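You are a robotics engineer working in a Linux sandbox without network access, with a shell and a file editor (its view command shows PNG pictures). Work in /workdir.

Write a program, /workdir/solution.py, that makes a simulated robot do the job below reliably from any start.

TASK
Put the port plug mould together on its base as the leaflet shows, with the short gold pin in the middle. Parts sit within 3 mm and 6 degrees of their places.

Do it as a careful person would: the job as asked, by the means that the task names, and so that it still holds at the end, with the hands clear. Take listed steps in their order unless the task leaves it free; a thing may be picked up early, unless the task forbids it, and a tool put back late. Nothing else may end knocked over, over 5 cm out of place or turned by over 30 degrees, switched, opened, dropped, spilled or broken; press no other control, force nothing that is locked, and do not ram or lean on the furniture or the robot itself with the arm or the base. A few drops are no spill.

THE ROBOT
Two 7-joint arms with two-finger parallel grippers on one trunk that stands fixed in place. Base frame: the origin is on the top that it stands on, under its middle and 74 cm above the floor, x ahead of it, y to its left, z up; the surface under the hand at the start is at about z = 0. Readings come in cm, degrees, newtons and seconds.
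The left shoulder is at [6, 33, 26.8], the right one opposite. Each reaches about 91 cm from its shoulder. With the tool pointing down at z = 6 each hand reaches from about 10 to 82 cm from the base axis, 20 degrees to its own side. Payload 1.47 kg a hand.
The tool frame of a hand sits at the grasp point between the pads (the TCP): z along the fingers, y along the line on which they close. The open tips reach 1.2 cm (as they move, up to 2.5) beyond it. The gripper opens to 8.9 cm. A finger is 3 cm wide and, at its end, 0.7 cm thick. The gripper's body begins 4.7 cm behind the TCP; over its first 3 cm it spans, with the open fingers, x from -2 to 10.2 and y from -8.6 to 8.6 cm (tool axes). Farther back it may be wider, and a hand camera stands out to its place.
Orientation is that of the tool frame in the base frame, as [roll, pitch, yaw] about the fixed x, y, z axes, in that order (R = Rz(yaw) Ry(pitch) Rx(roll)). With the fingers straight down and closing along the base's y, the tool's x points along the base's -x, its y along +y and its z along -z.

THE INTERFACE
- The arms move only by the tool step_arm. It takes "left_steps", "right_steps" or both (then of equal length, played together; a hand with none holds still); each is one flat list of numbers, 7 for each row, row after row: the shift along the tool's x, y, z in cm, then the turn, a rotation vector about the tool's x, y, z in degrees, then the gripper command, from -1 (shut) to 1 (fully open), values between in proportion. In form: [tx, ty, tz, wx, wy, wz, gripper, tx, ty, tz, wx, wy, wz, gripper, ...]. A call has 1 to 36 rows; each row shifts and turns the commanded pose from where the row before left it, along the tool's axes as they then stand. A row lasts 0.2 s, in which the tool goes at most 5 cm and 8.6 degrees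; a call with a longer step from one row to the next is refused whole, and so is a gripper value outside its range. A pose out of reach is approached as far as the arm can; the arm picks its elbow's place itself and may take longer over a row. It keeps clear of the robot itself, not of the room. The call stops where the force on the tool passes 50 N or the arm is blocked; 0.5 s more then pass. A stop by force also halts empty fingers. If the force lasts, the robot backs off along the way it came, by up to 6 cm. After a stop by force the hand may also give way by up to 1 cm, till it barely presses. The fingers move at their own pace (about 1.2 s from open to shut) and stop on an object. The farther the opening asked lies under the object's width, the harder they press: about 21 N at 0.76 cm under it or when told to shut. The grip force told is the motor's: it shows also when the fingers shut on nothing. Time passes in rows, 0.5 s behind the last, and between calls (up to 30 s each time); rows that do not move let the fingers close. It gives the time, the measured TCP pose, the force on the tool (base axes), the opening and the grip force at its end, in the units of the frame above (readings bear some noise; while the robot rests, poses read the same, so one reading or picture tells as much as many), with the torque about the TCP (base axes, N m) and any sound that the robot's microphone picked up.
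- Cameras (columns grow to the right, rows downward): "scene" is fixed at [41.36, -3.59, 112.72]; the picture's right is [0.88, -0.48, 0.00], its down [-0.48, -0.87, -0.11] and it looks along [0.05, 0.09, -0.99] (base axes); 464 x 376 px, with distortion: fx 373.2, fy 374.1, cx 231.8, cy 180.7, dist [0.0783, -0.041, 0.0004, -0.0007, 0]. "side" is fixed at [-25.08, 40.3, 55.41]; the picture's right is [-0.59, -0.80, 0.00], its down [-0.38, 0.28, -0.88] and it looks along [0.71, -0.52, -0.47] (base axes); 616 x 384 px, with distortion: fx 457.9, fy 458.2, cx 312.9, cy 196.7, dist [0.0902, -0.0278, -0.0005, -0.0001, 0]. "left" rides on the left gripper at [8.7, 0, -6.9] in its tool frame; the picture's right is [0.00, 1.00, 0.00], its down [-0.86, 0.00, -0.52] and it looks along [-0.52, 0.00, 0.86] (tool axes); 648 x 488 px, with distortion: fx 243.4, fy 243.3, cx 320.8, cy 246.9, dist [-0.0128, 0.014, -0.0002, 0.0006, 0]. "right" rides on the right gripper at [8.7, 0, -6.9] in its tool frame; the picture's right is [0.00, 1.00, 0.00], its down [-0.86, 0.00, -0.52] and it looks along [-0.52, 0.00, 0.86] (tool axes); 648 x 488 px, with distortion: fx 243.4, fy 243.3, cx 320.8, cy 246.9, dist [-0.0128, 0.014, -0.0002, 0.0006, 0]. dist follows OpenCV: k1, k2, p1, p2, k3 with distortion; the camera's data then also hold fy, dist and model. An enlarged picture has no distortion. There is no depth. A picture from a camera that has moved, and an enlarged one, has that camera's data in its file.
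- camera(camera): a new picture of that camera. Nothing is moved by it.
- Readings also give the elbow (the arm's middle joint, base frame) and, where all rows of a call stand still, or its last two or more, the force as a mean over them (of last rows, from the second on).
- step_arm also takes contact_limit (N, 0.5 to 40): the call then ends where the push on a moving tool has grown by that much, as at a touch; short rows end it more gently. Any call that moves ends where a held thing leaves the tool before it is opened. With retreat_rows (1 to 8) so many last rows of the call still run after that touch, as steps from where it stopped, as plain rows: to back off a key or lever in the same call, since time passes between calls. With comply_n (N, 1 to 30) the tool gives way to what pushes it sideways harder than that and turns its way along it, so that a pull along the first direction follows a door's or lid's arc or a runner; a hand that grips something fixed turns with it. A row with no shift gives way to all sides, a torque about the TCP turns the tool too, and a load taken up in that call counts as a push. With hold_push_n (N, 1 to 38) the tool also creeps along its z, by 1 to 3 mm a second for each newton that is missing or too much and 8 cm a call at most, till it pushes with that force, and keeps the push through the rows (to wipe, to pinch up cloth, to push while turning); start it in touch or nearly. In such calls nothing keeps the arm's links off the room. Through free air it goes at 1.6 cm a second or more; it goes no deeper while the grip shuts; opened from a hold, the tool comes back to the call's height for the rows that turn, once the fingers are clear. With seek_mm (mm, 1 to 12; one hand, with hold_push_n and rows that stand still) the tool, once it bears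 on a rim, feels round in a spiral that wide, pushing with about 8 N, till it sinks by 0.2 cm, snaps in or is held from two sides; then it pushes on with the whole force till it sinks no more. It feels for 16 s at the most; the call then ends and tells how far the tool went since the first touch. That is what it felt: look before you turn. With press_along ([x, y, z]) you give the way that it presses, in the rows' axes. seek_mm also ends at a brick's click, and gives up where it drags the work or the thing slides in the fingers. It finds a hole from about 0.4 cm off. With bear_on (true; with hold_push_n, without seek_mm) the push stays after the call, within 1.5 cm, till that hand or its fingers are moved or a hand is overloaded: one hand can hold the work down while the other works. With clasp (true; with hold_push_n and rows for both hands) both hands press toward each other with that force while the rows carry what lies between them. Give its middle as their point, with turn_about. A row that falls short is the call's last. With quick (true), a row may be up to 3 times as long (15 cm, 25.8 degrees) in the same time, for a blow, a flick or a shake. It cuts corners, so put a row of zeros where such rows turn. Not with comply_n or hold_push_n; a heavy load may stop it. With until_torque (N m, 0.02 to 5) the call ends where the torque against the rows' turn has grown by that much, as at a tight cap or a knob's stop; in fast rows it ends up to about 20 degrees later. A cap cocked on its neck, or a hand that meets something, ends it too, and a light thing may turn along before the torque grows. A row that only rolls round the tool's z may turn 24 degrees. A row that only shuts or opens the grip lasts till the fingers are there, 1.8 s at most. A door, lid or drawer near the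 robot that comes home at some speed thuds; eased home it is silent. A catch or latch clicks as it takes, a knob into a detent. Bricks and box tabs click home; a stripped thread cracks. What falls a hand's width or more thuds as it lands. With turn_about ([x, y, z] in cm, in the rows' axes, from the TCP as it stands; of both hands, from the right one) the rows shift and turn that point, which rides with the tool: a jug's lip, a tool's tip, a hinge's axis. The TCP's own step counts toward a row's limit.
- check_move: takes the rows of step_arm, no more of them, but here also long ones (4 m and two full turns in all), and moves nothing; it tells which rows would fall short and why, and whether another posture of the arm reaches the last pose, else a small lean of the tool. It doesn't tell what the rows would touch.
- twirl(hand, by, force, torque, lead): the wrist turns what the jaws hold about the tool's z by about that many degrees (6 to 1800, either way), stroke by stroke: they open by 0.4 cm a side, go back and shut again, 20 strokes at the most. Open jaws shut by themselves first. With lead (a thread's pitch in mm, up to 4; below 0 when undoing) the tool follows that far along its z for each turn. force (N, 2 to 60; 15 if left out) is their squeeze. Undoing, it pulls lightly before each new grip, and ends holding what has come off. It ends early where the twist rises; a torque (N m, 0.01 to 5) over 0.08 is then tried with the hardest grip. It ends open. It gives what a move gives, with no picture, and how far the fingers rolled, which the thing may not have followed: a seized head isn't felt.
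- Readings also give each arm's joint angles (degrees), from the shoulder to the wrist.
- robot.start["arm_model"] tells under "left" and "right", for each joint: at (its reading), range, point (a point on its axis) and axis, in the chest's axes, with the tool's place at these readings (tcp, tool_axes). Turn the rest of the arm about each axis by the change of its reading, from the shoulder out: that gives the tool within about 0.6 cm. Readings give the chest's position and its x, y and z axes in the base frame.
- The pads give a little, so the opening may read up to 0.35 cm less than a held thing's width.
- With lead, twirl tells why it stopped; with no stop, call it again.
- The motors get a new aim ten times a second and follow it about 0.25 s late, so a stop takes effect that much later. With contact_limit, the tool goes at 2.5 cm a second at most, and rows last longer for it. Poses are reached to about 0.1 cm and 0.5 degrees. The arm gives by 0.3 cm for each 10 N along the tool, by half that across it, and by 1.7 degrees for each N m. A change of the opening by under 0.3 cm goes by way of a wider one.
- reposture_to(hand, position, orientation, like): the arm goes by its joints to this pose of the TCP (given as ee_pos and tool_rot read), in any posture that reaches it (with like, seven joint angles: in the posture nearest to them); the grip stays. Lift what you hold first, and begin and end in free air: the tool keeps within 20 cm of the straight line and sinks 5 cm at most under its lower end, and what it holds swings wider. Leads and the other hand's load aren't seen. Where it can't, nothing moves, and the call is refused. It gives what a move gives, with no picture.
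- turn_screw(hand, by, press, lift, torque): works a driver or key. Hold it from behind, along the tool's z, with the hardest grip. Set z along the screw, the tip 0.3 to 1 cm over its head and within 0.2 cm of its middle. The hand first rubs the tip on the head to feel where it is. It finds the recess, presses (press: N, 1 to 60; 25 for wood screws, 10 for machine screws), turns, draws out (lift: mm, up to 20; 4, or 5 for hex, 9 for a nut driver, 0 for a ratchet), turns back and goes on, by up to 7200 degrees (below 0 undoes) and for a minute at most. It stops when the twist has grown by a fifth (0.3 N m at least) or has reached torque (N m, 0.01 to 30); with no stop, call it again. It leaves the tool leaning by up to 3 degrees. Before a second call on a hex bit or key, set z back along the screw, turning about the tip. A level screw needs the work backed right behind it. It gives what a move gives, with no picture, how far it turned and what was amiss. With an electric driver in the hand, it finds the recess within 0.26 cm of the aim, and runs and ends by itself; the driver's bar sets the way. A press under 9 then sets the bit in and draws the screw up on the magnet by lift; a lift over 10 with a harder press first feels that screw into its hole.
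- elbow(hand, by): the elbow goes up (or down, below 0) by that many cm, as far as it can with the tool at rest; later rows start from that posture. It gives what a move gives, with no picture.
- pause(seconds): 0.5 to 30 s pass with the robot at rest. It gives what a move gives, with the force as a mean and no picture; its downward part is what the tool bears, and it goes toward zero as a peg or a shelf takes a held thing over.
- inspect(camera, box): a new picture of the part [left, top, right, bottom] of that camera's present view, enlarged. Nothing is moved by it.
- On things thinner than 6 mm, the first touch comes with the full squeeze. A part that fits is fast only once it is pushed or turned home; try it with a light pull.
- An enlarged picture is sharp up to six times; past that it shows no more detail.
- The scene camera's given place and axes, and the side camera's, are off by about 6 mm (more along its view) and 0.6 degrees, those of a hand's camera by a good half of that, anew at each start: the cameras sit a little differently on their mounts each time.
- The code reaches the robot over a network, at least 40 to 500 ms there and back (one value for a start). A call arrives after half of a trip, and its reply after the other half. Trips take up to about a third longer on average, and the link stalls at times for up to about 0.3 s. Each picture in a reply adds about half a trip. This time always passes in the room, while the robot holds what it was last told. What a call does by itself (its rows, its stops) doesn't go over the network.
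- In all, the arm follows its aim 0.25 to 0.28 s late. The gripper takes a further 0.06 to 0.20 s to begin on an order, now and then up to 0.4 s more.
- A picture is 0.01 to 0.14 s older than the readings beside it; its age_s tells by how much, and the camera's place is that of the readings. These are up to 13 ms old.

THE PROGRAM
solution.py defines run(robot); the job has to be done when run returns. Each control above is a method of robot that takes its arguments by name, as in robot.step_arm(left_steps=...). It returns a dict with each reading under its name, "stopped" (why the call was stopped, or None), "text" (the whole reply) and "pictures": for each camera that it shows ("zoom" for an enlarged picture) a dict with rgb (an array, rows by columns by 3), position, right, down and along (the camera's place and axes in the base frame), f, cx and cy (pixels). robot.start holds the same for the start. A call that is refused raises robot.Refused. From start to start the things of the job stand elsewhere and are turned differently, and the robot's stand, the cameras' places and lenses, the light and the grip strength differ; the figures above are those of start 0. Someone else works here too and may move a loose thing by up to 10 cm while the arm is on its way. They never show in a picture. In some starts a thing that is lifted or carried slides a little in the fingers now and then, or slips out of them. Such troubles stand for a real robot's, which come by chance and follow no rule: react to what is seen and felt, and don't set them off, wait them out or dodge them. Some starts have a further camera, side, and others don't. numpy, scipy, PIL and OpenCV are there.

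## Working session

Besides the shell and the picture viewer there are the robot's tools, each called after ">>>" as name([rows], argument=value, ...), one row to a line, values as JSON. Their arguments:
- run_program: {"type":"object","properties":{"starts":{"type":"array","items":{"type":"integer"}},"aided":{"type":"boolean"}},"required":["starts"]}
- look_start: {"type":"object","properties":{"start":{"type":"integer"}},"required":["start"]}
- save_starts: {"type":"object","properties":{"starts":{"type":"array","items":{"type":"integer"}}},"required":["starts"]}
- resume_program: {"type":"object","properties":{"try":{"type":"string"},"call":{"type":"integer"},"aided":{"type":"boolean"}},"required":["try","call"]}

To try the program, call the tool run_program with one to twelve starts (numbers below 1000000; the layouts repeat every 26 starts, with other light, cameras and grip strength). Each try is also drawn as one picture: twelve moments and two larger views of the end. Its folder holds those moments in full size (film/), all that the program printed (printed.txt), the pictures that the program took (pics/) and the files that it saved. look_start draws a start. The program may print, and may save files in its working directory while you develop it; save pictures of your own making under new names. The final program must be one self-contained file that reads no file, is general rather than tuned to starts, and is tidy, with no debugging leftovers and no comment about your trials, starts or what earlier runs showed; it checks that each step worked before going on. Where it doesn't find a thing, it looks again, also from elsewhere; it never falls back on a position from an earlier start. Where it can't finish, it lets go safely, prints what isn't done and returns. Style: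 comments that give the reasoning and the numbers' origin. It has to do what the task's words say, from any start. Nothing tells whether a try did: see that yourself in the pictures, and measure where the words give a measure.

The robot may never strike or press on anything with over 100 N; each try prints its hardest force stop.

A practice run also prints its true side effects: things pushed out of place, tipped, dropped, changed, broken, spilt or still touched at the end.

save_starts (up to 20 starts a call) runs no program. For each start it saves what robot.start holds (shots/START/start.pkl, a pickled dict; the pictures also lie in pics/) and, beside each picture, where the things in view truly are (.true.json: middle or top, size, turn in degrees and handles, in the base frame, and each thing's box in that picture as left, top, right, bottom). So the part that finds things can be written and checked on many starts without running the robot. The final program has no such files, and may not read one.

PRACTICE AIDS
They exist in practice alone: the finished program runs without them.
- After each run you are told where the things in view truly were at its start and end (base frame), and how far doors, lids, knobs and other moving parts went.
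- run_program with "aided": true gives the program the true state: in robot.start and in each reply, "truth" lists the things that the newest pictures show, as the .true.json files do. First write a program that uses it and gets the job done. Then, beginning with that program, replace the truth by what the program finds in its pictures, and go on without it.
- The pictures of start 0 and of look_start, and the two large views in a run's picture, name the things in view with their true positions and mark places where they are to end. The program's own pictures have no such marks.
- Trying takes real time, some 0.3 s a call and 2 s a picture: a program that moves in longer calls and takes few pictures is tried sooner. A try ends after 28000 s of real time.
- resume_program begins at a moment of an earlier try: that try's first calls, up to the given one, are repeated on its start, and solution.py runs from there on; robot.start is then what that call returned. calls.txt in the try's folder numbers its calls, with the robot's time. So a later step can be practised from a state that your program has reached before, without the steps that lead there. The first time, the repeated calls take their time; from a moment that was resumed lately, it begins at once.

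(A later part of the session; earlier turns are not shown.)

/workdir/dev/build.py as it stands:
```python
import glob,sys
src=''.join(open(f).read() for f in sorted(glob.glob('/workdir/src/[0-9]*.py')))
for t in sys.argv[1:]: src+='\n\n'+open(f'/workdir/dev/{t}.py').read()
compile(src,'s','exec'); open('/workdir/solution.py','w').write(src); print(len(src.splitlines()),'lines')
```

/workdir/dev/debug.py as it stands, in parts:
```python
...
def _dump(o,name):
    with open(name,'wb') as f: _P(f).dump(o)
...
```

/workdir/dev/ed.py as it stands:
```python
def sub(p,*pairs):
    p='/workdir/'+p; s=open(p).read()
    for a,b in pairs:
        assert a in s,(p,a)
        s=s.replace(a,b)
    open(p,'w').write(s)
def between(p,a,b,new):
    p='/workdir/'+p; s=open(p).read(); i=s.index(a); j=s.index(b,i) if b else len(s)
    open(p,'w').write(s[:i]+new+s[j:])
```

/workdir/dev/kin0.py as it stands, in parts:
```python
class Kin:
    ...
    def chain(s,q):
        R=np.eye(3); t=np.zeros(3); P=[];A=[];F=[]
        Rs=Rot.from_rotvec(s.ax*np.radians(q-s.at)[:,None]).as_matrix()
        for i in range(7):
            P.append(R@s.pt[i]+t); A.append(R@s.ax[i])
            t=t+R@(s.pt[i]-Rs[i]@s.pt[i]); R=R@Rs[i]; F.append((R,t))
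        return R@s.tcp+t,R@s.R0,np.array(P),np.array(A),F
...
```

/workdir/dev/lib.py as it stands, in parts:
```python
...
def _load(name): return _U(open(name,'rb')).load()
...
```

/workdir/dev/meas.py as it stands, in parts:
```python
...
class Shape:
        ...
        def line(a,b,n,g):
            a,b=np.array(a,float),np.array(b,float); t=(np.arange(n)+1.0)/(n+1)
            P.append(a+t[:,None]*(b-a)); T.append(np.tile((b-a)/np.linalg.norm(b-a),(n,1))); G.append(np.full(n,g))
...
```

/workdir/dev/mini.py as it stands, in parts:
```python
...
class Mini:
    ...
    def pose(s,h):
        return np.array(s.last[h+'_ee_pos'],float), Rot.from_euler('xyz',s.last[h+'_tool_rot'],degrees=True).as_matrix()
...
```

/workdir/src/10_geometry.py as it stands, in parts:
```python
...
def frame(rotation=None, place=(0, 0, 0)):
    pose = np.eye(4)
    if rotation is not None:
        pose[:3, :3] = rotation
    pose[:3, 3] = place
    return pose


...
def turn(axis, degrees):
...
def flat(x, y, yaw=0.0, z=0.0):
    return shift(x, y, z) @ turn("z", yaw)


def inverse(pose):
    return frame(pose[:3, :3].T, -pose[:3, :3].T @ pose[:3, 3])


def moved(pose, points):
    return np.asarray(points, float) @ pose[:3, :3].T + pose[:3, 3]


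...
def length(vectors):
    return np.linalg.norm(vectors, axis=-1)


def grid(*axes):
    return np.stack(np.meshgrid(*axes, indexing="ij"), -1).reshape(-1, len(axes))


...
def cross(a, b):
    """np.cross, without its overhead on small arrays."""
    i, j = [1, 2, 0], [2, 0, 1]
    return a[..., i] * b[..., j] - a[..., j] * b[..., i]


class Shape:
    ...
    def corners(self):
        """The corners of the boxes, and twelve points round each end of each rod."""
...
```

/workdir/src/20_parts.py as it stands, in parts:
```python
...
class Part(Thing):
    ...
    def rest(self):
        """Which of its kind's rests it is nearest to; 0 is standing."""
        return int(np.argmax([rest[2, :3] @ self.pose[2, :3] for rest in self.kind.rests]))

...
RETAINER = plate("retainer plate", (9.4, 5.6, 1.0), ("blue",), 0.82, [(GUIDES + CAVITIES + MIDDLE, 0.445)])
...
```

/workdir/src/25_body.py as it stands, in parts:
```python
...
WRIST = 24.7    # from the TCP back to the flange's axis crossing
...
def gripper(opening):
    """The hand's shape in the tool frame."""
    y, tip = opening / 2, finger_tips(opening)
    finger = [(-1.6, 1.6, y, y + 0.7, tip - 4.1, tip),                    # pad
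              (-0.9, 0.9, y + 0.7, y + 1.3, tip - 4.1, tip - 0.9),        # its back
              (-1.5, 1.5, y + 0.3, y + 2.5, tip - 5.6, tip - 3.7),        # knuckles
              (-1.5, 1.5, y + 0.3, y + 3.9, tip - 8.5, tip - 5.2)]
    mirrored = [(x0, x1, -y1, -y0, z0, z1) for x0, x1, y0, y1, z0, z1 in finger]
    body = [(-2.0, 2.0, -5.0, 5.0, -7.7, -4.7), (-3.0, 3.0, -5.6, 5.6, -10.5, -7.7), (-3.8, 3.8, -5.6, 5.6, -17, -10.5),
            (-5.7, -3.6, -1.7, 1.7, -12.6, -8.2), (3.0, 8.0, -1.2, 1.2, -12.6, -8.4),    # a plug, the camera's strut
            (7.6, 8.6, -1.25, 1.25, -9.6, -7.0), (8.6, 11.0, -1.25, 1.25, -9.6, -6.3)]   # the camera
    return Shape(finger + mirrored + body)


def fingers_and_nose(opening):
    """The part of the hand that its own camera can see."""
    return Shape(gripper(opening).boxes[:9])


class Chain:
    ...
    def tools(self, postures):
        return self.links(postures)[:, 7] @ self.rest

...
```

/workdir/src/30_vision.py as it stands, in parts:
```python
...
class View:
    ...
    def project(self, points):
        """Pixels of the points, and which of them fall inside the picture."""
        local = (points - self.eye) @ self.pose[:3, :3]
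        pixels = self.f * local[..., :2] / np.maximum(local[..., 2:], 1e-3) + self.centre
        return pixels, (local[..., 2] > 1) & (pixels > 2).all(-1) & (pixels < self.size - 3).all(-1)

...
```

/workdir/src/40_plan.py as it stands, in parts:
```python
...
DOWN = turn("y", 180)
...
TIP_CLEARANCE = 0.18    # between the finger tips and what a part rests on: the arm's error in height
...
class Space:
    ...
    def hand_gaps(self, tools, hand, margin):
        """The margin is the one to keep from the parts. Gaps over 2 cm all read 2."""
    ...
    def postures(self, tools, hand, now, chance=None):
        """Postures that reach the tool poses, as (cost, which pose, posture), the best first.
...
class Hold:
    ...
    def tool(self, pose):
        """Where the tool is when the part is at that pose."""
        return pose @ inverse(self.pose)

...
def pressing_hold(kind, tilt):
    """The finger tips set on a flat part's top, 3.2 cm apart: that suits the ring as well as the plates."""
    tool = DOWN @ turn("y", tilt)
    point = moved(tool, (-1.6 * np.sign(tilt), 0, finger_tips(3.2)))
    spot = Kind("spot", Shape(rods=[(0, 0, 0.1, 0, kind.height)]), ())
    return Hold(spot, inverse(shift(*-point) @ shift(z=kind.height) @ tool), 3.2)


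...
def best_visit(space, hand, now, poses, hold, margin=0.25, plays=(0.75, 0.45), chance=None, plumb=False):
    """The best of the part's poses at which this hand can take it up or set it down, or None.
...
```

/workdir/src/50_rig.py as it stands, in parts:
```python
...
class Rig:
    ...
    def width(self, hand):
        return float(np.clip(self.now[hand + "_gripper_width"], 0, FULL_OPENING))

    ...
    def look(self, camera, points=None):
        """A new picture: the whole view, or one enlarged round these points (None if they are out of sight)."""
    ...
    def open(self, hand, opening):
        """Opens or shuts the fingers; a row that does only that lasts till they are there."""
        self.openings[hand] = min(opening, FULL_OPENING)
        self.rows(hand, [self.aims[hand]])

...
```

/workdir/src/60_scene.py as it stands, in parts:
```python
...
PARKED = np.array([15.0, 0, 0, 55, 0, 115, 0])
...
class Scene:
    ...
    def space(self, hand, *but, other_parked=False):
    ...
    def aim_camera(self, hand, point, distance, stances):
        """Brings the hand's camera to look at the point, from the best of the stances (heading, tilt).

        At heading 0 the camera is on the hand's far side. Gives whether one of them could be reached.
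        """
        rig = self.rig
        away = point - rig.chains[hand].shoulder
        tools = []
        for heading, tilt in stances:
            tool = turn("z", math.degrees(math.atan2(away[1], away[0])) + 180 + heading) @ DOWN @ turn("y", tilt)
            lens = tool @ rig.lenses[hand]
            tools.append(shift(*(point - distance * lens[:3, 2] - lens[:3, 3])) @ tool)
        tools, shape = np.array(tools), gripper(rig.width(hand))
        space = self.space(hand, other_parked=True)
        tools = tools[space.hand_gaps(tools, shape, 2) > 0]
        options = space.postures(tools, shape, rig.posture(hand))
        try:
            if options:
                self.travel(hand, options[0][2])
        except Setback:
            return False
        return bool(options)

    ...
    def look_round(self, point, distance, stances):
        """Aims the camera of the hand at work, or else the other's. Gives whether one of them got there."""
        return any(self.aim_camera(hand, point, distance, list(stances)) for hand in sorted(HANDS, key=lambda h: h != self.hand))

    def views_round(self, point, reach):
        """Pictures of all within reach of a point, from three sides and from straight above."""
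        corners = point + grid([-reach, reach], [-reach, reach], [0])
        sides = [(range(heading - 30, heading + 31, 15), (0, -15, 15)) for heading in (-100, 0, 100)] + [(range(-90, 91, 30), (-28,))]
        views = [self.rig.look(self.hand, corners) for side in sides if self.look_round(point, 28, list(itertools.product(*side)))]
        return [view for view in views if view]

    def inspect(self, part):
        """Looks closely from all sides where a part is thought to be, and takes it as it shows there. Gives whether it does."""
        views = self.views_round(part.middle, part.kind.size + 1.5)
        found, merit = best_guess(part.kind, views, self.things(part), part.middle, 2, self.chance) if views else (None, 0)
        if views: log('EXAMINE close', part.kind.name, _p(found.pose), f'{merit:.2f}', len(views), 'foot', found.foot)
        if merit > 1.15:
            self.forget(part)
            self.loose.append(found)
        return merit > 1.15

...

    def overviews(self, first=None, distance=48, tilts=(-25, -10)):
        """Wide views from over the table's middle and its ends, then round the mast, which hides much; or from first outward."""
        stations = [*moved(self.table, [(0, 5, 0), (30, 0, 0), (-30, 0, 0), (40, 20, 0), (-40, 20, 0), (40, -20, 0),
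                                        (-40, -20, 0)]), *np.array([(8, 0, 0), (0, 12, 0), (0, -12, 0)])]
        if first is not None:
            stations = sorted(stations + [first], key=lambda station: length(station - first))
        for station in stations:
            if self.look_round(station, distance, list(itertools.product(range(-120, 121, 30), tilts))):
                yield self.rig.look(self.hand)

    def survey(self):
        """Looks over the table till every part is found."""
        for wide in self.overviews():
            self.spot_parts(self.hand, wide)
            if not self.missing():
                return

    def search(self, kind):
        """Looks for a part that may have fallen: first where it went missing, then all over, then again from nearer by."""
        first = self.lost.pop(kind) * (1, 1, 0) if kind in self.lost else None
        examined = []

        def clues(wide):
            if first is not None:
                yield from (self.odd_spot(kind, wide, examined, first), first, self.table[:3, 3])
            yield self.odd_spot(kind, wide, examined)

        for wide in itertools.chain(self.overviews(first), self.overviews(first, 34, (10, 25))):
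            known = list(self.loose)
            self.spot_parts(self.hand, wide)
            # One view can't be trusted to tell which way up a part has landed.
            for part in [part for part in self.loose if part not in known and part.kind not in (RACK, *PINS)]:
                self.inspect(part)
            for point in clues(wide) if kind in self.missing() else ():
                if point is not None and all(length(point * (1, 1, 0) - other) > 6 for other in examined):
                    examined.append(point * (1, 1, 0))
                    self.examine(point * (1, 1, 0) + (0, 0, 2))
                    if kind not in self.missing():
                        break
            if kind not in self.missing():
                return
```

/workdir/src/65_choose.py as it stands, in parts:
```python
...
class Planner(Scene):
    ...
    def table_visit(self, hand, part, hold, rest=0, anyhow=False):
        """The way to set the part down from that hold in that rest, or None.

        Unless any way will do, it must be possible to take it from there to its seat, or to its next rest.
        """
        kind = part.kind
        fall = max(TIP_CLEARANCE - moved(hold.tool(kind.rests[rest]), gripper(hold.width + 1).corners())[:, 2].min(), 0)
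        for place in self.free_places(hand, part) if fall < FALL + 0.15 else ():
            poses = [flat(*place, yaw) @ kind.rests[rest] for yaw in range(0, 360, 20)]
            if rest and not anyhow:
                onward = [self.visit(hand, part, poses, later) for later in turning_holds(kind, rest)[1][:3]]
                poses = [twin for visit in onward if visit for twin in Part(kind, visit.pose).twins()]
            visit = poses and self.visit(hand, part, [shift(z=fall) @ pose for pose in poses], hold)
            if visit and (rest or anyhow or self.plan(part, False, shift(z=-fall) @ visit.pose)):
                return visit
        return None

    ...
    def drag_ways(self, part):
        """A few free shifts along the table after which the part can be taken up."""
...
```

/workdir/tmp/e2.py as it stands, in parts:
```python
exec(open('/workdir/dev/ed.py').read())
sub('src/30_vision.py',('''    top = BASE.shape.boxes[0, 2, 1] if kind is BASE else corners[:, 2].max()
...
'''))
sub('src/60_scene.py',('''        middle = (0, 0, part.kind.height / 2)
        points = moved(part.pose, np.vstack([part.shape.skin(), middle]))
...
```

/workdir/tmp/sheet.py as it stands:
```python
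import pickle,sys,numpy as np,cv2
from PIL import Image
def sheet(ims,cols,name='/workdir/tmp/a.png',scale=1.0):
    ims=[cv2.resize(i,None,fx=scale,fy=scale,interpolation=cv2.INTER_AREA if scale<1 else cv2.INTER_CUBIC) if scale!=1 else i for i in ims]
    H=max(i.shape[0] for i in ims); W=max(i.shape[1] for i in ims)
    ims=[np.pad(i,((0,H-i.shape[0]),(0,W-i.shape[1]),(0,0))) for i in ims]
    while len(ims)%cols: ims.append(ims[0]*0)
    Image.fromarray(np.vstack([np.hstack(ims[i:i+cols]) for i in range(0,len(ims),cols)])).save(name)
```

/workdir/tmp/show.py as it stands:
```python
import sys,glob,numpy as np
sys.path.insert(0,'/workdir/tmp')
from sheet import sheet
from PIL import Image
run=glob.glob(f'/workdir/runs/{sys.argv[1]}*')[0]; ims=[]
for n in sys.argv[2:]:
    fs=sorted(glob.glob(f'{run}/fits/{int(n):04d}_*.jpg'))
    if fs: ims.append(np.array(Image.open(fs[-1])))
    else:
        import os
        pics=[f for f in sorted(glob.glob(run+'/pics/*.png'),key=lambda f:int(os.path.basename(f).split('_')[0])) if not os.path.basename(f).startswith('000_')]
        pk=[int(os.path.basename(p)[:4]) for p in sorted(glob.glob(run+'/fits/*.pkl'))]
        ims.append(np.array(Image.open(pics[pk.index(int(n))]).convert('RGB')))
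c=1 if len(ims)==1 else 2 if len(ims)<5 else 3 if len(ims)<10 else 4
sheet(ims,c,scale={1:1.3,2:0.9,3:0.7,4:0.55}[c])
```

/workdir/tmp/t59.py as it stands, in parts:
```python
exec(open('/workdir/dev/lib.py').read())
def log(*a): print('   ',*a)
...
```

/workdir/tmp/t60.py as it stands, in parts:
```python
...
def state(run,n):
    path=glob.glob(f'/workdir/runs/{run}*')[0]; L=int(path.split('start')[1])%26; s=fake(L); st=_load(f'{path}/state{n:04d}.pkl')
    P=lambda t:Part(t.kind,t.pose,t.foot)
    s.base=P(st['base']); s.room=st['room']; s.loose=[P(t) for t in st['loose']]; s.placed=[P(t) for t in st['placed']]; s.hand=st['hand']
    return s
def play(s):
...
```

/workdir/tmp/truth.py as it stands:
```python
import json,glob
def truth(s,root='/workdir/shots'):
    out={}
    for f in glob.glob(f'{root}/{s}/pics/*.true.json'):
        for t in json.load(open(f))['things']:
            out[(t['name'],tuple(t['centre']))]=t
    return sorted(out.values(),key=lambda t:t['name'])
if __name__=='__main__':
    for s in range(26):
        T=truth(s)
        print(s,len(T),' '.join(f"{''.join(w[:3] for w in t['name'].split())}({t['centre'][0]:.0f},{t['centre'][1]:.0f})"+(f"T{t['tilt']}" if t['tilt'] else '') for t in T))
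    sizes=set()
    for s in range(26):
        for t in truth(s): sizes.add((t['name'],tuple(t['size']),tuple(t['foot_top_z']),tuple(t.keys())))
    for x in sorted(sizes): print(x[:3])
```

View /workdir/tmp/a.png

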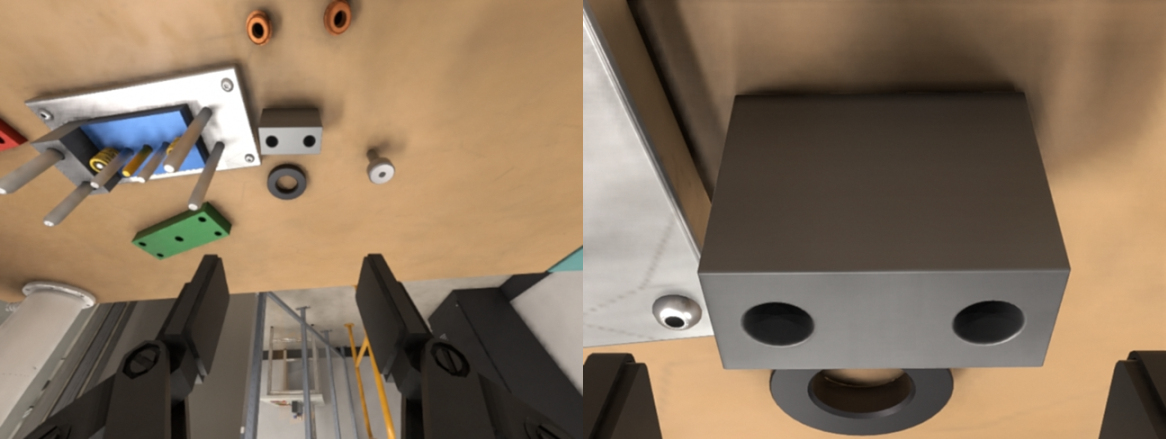

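```bash
cd /workdir; cat > dev/exp10.py <<'E'
def run(robot):
    rig=Rig(robot); h='left'; eye=rig.first['side'].eye; p=np.array([28,14,30.])
    x=-(eye-p)/length(eye-p); z=np.array([0,0,-1.]); z-=x*(x@z); z/=length(z); T=frame(np.column_stack([x,cross(z,x),z]),p)
    out=[]
    for spin,ws in ((0,(8.88,7.1,6.1,4.2,3.1,2.3,1.5,0.8)),(90,(8.88,3))):
        print(rig.line(h,T@turn('z',spin),pace=3))
        for w in ws:
            rig.open(h,w); rig.rest()
            v=rig.look('side',moved(rig.tool(h),grid([0],[-10,10],[-14,3])) if not spin else moved(rig.tool(h),grid([-8,12],[0],[-14,3])))
            out.append((rig.width(h),rig.tool(h),v))
    _dump(out,'hand.pkl')
E
python3 dev/build.py debug exp10
```

```text
2595 lines
```

>>> run_program(starts=[0], aided=true)

```text
start 0: the program ran to its end; ended at 35 s after 32 calls; force stops 0; side effects: none; picture: runs/024_start0/film.png
truly, at the start (base frame, cm): ejector plate middle [85.1, -6.8, 0.6], turned 89.0 degrees; retainer plate middle [62.7, 23.4, 0.5], turned 152.0 degrees; core plate middle [67.3, -15.5, 0.9], turned 177.0 degrees; cavity plate middle [71.9, 5.9, 1.1], turned -174.0 degrees; cover plate middle [69.2, -3.9, 0.6], turned 166.0 degrees; sprue puller middle [27.3, -12.4, 5.4], turned 175.0 degrees; spacer block middle [25.4, -28.8, 2.3], turned -53.0 degrees; ejector pin middle [31.8, -12.8, 6.0], turned 175.0 degrees; return spring middle [41.2, -11.8, 1.2], turned -92.0 degrees; core insert middle [14.2, 4.9, 1.0], turned 92.0 degrees; spacer block middle [51.0, -12.2, 2.3], turned -47.0 degrees; ejector pin middle [22.8, -11.9, 6.0], turned 175.0 degrees; return spring middle [32.4, 3.0, 1.2], turned 7.0 degrees; core insert middle [26.8, 5.9, 1.0], turned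 -73.0 degrees; sprue bush middle [31.4, 8.1, 2.3], turned -138.0 degrees; locating ring middle [41.2, 15.7, 0.6], turned -108.0 degrees
truly, at the end (base frame, cm): ejector plate middle [85.1, -6.8, 0.6], turned 89.0 degrees; retainer plate middle [62.7, 23.4, 0.5], turned 152.0 degrees; core plate middle [67.3, -15.5, 0.9], turned 177.0 degrees; cavity plate middle [71.9, 5.9, 1.1], turned -174.0 degrees; cover plate middle [69.2, -3.9, 0.6], turned 166.0 degrees; sprue puller middle [27.3, -12.4, 5.4], turned 175.0 degrees; spacer block middle [25.4, -28.8, 2.3], turned -53.0 degrees; ejector pin middle [31.8, -12.8, 6.0], turned 175.0 degrees; return spring middle [41.2, -11.8, 1.2], turned -92.0 degrees; core insert middle [14.2, 4.9, 1.0], turned 92.0 degrees; spacer block middle [51.0, -12.2, 2.3], turned -47.0 degrees; ejector pin middle [22.8, -11.9, 6.0], turned 175.0 degrees; return spring middle [32.4, 3.0, 1.2], turned 7.0 degrees; core insert middle [26.8, 5.9, 1.0], turned -73.0 degrees; sprue bush middle [31.4, 8.1, 2.3], turned -138.0 degrees; locating ring middle [41.2, 15.7, 0.6], turned -108.0 degrees
None
None
```

```bash
cd /workdir; export OMP_NUM_THREADS=1; cat > tmp/t62.py <<'E'
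exec(open('/workdir/dev/lib.py').read())
D=_load('/workdir/runs/024_start0/hand.pkl'); ims=[]; k=30
for i,(w,T,v) in enumerate(D):
    a,z=np.meshgrid(np.arange(-10,10,1/k),np.arange(-12,3.5,1/k)); P=np.stack([0*a,a,z],-1) if i<8 else np.stack([a,0*a,z],-1)
    px=v.project(moved(T,P.reshape(-1,3)))[0].reshape(*a.shape,2).astype(np.float32)
    im=cv2.remap(v.rgb,px[...,0],px[...,1],cv2.INTER_CUBIC); im=np.uint8(255*(im/255)**0.6)
    for b in gripper(w).boxes[:12]:
        j=1 if i<8 else 0
        cv2.rectangle(im,(int((b[j,0]+10)*k),int((b[2,0]+12)*k)),(int((b[j,1]+10)*k),int((b[2,1]+12)*k)),(255,0,0),1)
    for t in range(-10,10): cv2.line(im,((t+10)*k,0),((t+10)*k,8 if t%5 else 16),(0,255,0),1)
    for t in range(-12,4): cv2.line(im,(0,(t+12)*k),(8 if t%5 else 16,(t+12)*k),(0,255,0),1)
    cv2.putText(im,f'{w:.2f}',(20,450),0,0.8,(255,255,0),2); ims.append(im)
sheet([ims[int(i)] for i in sys.argv[1:]],2,scale=1.1)
E
python3 tmp/t62.py 0 2 4 7
```

```text
(no output)
```

View /workdir/tmp/a.png

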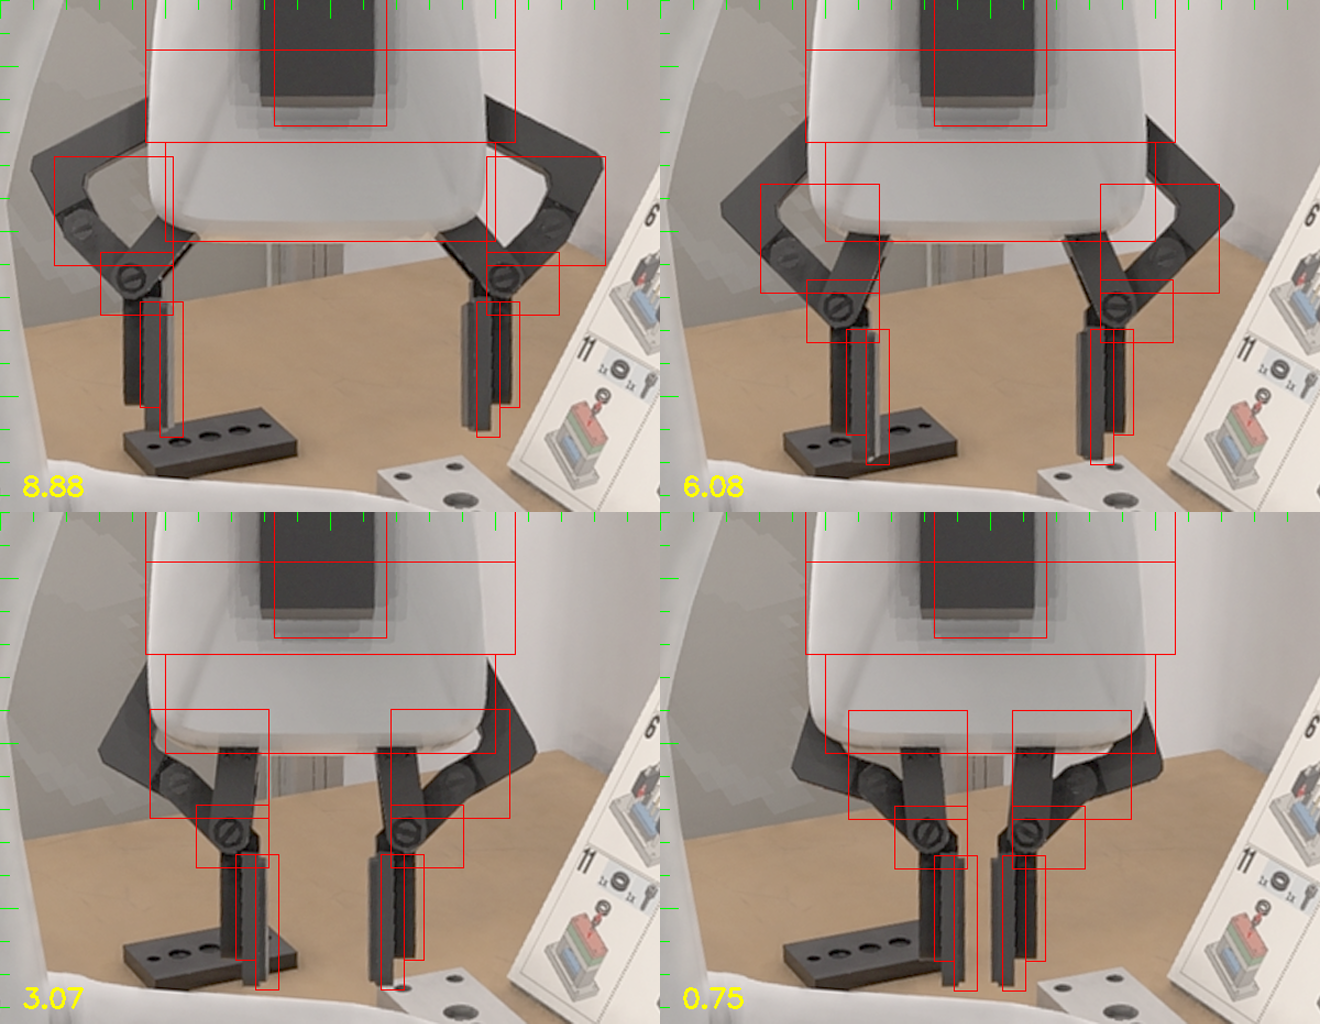

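```bash
cd /workdir; export OMP_NUM_THREADS=1; cat > tmp/e.py <<'E'
exec(open('/workdir/dev/ed.py').read())
sub('src/25_body.py',
('''              (-1.5, 1.5, y + 0.3, y + 2.5, tip - 5.6, tip - 3.7),        # knuckles
              (-1.5, 1.5, y + 0.3, y + 3.9, tip - 8.5, tip - 5.2)]
''','''              (-1.5, 1.5, y + 0.3, y + 2.1, tip - 5.6, tip - 3.9),        # the linkage, in three steps out to its elbow
              (-1.5, 1.5, y + 0.3, y + 3.3, tip - 8.5, tip - 4.7),
              (-1.5, 1.5, y + 3.3, 5.45 + 0.76 * y, -9.2, tip - 5.5 - 0.1 * y)]
'''),
('body = [(-2.0, 2.0, -5.0, 5.0, -7.7, -4.7)','body = [(-2.0, 2.0, -5.1, 5.1, -7.7, -4.7)'),
('gripper(opening).boxes[:9]','gripper(opening).boxes[:11]'))
sub('tmp/t62.py',('boxes[:12]','boxes[:17]'),('np.stack([0*a,a,z],-1) if i<8 else np.stack([a,0*a,z],-1)','np.stack([0*a,a-0.38,z-0.2],-1) if i<8 else np.stack([a+0.38,0*a+w/2,z-0.2],-1)'))
E
python3 tmp/e.py; python3 tmp/t62.py 1 6 8 9
```

```text
(no output)
```

View /workdir/tmp/a.png

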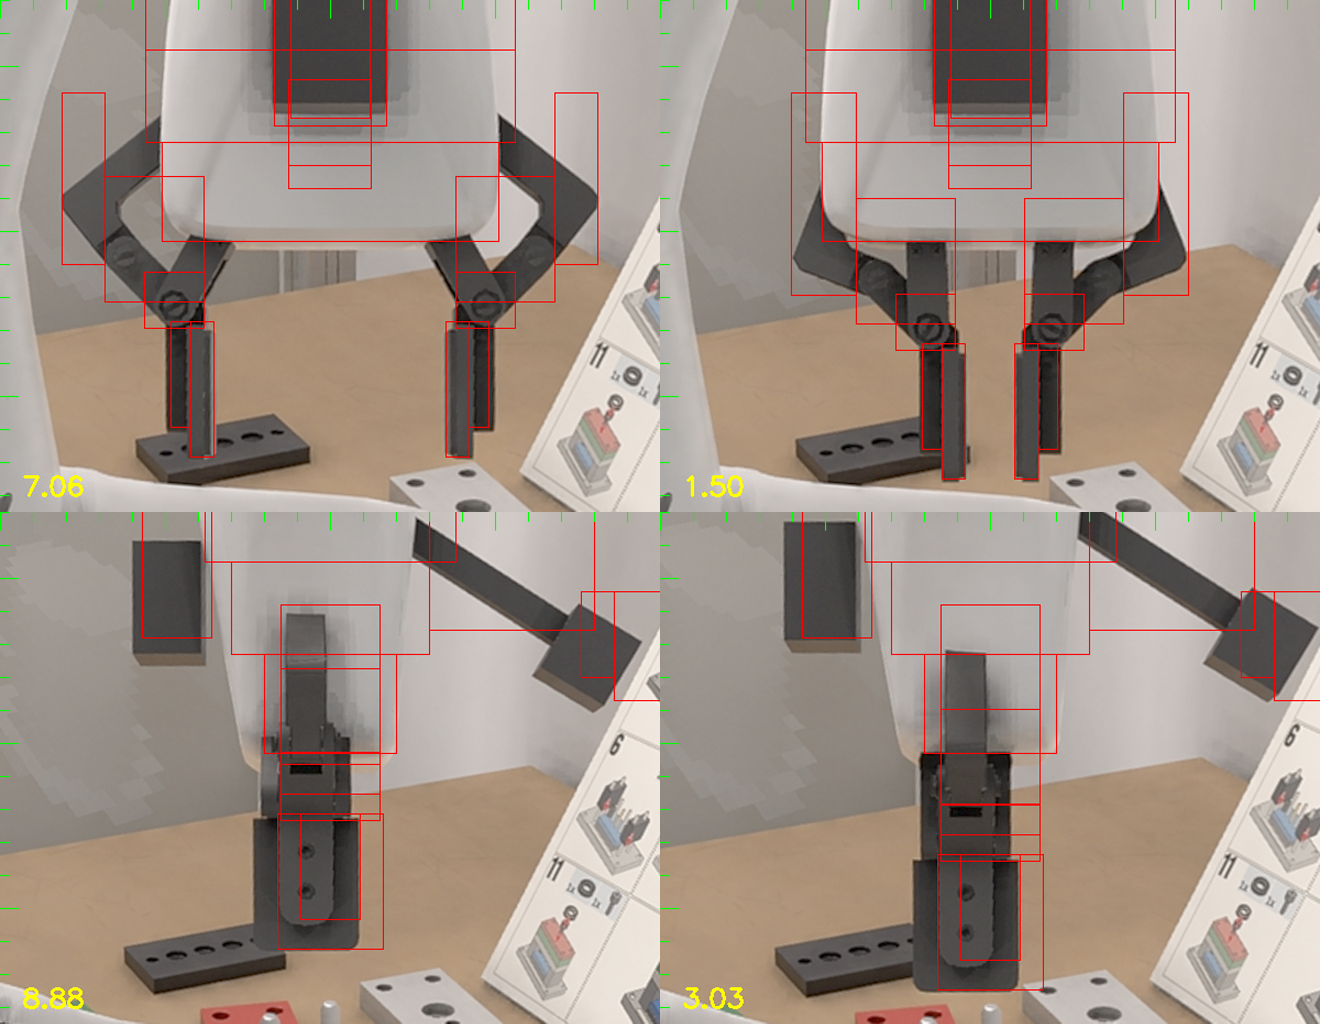

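```bash
cd /workdir; export OMP_NUM_THREADS=1; cat > tmp/e.py <<'E'
exec(open('/workdir/dev/ed.py').read())
sub('src/25_body.py',
('(-1.5, 1.5, y + 0.3, y + 2.1, tip - 5.6, tip - 3.9),        #','(-1.5, 1.5, y + 0.3, y + 2.1, -4.7, tip - 3.9),             #'),
('(-1.5, 1.5, y + 0.3, y + 3.3,','(-1.0, 1.0, y + 0.3, y + 3.3,'),('(-1.5, 1.5, y + 3.3,','(-0.7, 0.7, y + 3.3,'))
sub('src/65_choose.py',
('''        fall = max(TIP_CLEARANCE - moved(hold.tool(kind.rests[rest]), gripper(hold.width + 1).corners())[:, 2].min(), 0)
''','''        fingers = np.vstack([gripper(hold.width + play).corners() for play in (0, 1)])
        fall = max(TIP_CLEARANCE - moved(hold.tool(kind.rests[rest]), fingers)[:, 2].min(), 0)
'''))
E
python3 tmp/e.py; sed -n '/^\[397/,/^\[412.*NOTE TRUTH/p' runs/023_start1026/log.txt | cut -c1-170 | head -40; python3 tmp/show.py 023_start1026 411 412; python3 -c "
exec(open('/workdir/tmp/t60.py').read().split('if __name__')[0])
s=state('023_start1026',412); print(moved(inverse(s.table),[96.7,-16.2,0]),s.rig.chains['right'].shoulder, s.table)"
```

```text
[397 t630 c83] fit base [397] (49.50,0.51,0.04 yaw180.0 lean0.0) d [ 0.   -0.   -0.01] [-0. -0.  0.] share 0.69 n147
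[397 t630 c83] fit ejector_plate [397] (49.53,0.45,1.60 yaw179.9 lean0.0) d [-0.    0.    0.01] [-0.    0.    0.02] share 0.84 n165
[397 t630 c83] fit ejector_pin [397] (51.56,0.49,2.40 yaw179.9 lean0.0) d [0.03 0.05 0.  ] [-0. -0.  0.] share 0.96 n73
[397 t630 c83] seated ejector pin [-0.03 -0.05  0.  ] 0.958904109589041 73 0.835443
[397 t630 c89] === MOVE retainer plate right (87.98,-20.19,-0.02 yaw134.1 lean0.0) rest 0 tool (87.38,-20.01,3.89 yaw-15.9 lean45.0) drag
[398 t641 c89] swing l x1 (45.24,22.47,59.18 yaw-14.9 lean10.2) off [-0.03 -0.    0.07] q [ 24   0  -9  55   0 115   0] dq [ 9  0 -9  0  0  0  0] F [0.6, 0.0, -0.6] w 1.5
[399 t643 c89] rows r n1  (45.24,-22.49,59.05 yaw15.2 lean10.2) off [-0.03 -0.   -0.06] [ 0.05 -0.19  0.19] F [-0.5, 0.1, 0.2] w 3.24 q [ 29   0 -14  56   0 114   0] 
[400 t646 c90] swing r x1 (87.43,-20.01,18.36 yaw-16.1 lean44.8) off [ 0.06  0.01 -0.03] q [ 20  55 -15  61 -21  28  48] dq [ 0  0 -1 -1  1  1  0] F [-0.7, -0.3, -0.3] w 
[402 t647 c90] fit retainer_plate [402] (87.99,-20.25,-0.02 yaw134.2 lean0.0) d [ 0.01 -0.06  0.  ] [0.  0.  0.1] share 0.99 n132
[403 t647 c90] fit retainer_plate [403] (88.00,-20.25,0.05 yaw134.2 lean0.0) d [0.02 0.01 0.05] [0.   0.   0.12] share 0.99 n132
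[404 t655 c90] rows r n9 {'contact_limit': 4} (87.36,-20.08,4.96 yaw-15.7 lean44.9) off [-0.04  0.    0.02] [0.03 0.1  0.09] F [0.6, 0.7, 0.5] w 3.22 q [ 22  69 -20  59 -
[406 t656 c90] fit retainer_plate [406] (87.54,-20.97,0.01 yaw134.5 lean0.0) d [ 0.01 -0.16  0.01] [ 0.   -0.    0.25] share 0.00 n0
[406 t656 c90] fit retainer_plate [406] (87.81,-21.07,-0.00 yaw137.4 lean0.0) d [-0.03 -0.03 -0.  ] [ 0.   -0.    0.18] share 0.00 n0
[406 t656 c90] fit retainer_plate [406] (88.29,-19.95,0.01 yaw132.8 lean0.0) d [-0.02  0.07  0.01] [ 0.   -0.    1.57] share 0.08 n98
[406 t656 c90] SETBACK the retainer plate is not where it was
[408 t661 c90] rows r n9  (87.38,-20.13,18.44 yaw-15.6 lean44.8) off [-0.02 -0.05  0.  ] [0.05 0.19 0.19] F [0.0, 1.0, -0.5] w 3.22 q [ 21  55 -16  62 -20  27  47] 
[408 t661 c90] NOTE SEARCH retainer plate {'retainer plate': array([ 88.  , -20.25,   0.55])}
[409 t664 c91] swing r x1 (61.40,-22.71,30.86 yaw-56.7 lean9.8) off [-0.06 -0.02 -0.03] q [ 8 22 -2 75  9 88 62] dq [ 1  0 -2  0  0  0  0] F [-0.7, 0.3, 0.4] w 3.22 
[412 t665 c91] fit retainer_plate [412] (96.72,-13.32,-0.00 yaw46.0 lean0.0) d [-0.01 -0.09 -0.  ] [ 0.   -0.    1.01] share 0.61 n41
[412 t665 c91] fit retainer_plate [412] (95.94,-14.06,0.01 yaw43.9 lean0.0) d [0.14 0.1  0.01] [-0.    0.   -1.14] share 0.26 n46
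[412 t665 c92] NOTE FOUND [('(96.72,-13.32,-0.00 yaw46.0 lean0.0)', array([ 96.72, -13.32,   0.5 ]), 0, 0, 0.0)]
[412 t665 c92] NOTE TRUTH retainer plate [96.7, -16.2, 0.5] tilt 0 yaw -44.0 [0.0, 1.0]
[-47.201  16.702  -0.039] [  6.02 -33.    26.8 ] [[-1.    -0.     0.    49.5  ]
 [ 0.    -1.     0.     0.506]
 [ 0.     0.     1.     0.039]
 [ 0.     0.     0.     1.   ]]
```

View /workdir/tmp/a.png

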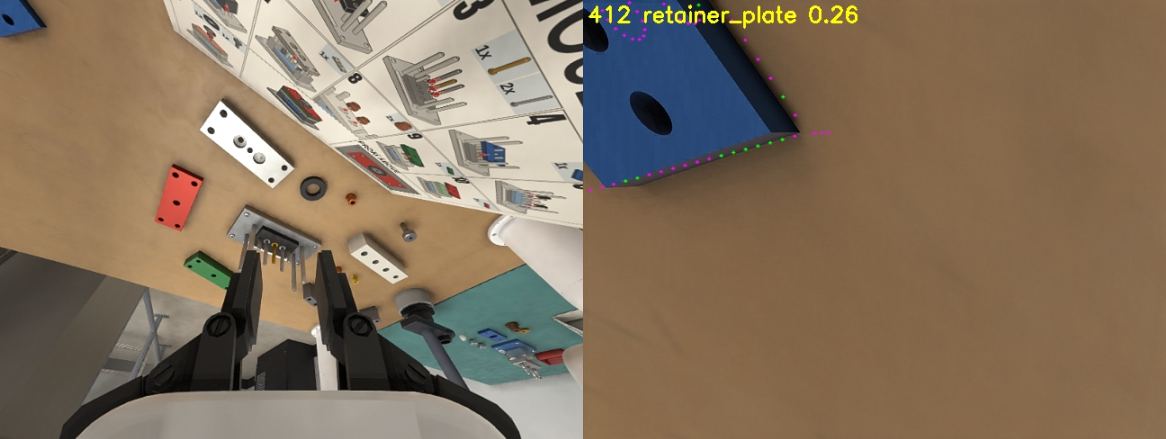

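```bash
cd /workdir; export OMP_NUM_THREADS=1; cat > tmp/t61.py <<'E'
exec(open('/workdir/tmp/t60.py').read().split("if __name__")[0])
s=state('023_start1026',412)
for tilt in (-28,-10,0,15,28,45,60): print(tilt,(DOWN@turn('y',tilt)@s.rig.lenses['right'])[:3,2])
p=[p for p in s.loose if p.kind is RETAINER][0]; p.pose=flat(96.7,-16.2,-44)
print(play(s))
E
python3 tmp/t61.py
```

```text
-28 [ 0.858  0.002 -0.513]
-10 [ 0.658  0.002 -0.753]
0 [ 0.517  0.002 -0.856]
15 [ 0.278  0.002 -0.961]
28 [ 0.055  0.002 -0.998]
45 [-0.239  0.002 -0.971]
60 [-0.483  0.002 -0.876]
 NONE 18s
```

```bash
cd /workdir; export OMP_NUM_THREADS=1; cat > tmp/e.py <<'E'
exec(open('/workdir/dev/ed.py').read())
between('src/60_scene.py','    def views_round','    def inspect','''    def views_round(self, point, reach):
        """Four pictures of all within reach of a point: from three sides and from above, or, far out, from the near side."""
        corners = point + grid([-reach, reach], [-reach, reach], [0])
        sides = [(range(heading - 30, heading + 31, 15), (0, -15, 15)) for heading in (-100, 0, 100)]
        sides += [(range(-90, 91, 30), (28,))] + [(range(heading - 15, heading + 16, 15), (50, 65)) for heading in (-50, 50, 0)]
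        views = (self.rig.look(self.hand, corners) for side in sides if self.look_round(point, 28, list(itertools.product(*side))))
        return list(itertools.islice(filter(None, views), 4))

''')
sub('src/60_scene.py',
('''        At heading 0 the camera is on the hand's far side. Gives''','''        At heading 0 the camera is on the hand's far side; at tilt 31 it looks straight down. Gives'''),
('def overviews(self, first=None, distance=48, tilts=(-25, -10)):','def overviews(self, distance, tilts, first=None):'),
('for wide in self.overviews():','for wide in itertools.chain(self.overviews(48, (-25, -10)), self.overviews(40, (15, 30, 45))):'),
('itertools.chain(self.overviews(first), self.overviews(first, 34, (10, 25)))','itertools.chain(self.overviews(42, (15, 30, 45), first), self.overviews(34, (-15, 0), first))'),
('then again from nearer by.','then again from aslant.'))
E
python3 tmp/e.py
cat > tmp/t61.py <<'E'
exec(open('/workdir/tmp/t60.py').read().split("if __name__")[0])
s=state('023_start1026',412)
p=[p for p in s.loose if p.kind is RETAINER][0]; p.pose=flat(96.7,-16.2,-44)
print(s.drag_ways(p))
sp=s.space('right',p,other_parked=True); ch=sp.chain
for along,tilt in itertools.product((0,-2.2,-3.5),(45,52,60,67)):
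    hold=pressing_hold(RETAINER,tilt); tools=np.array([hold.tool(p.pose@flat(along,0,y)) for y in range(0,360,15)]); G=gripper(3.2)
    d=length(tools[:,:3,3]-WRIST*tools[:,:3,2]-ch.shoulder); g=sp.hand_gaps(tools,G,0.25); ok=(d<72.2)&(g>0)
    P=sp.postures(tools[ok],G,PARKED)
    print(along,tilt,d.min().round(1),g[d.argmin()].round(1),ok.sum(),len(P),P[0][2].round() if P else '', bool(best_visit(sp,'right',PARKED,[p.pose@flat(along,0,y) for y in range(0,360,15)],hold,plays=(0,))))
for q4 in (23,28,30,33,36,40,50):
    T=ch.tools(np.array([[0,60,0,q4,0,30,0.]]))[0]; print(q4,length(T[:3,3]-WRIST*T[:3,2]-ch.shoulder))
E
python3 tmp/t61.py
```

```text
[array([-13.935,  -1.344,   0.   ]), array([-17.911,   6.339,   0.   ]), array([-18.912,  -1.824,   0.   ])]
0 45 74.4 2.0 0 0  False
0 52 72.3 2.0 0 0  False
0 60 70.5 1.5 3 0  False
0 67 69.3 -0.1 3 0  False
-2.2 45 73.1 2.0 0 0  False
-2.2 52 71.0 2.0 2 0  False
-2.2 60 69.2 2.0 4 0  False
-2.2 67 68.1 1.2 3 0  False
-3.5 45 72.4 2.0 0 0  False
-3.5 52 70.3 2.0 3 0  False
-3.5 60 68.4 2.0 4 0  False
-3.5 67 67.3 2.0 3 0  False
23 70.26776092778343
28 70.40656140523947
30 70.4254598722993
33 70.41454539190309
36 70.35652598382437
40 70.20597109092932
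50 69.46512084448595
```

```bash
cd /workdir; ls; wc -l src/*.py; ls runs | tail -20
```

```text
dev
pics
runs
shots
solution.py
src
src_bak1
src_bak2
src_bak3
src_bak4
src_bak5
src_bak6
start0
tmp
   213 src/10_geometry.py
   198 src/20_parts.py
   132 src/25_body.py
   363 src/30_vision.py
   174 src/35_hunt.py
   365 src/40_plan.py
   158 src/50_rig.py
   342 src/60_scene.py
   186 src/65_choose.py
   247 src/70_hands.py
   137 src/80_job.py
  2515 total
022_start1004
022_start1007
022_start1008
022_start1009
022_start1011
022_start1013
022_start1024
023_start1014
023_start1015
023_start1016
023_start1017
023_start1018
023_start1019
023_start1020
023_start1021
023_start1022
023_start1023
023_start1025
023_start1026
024_start0
```

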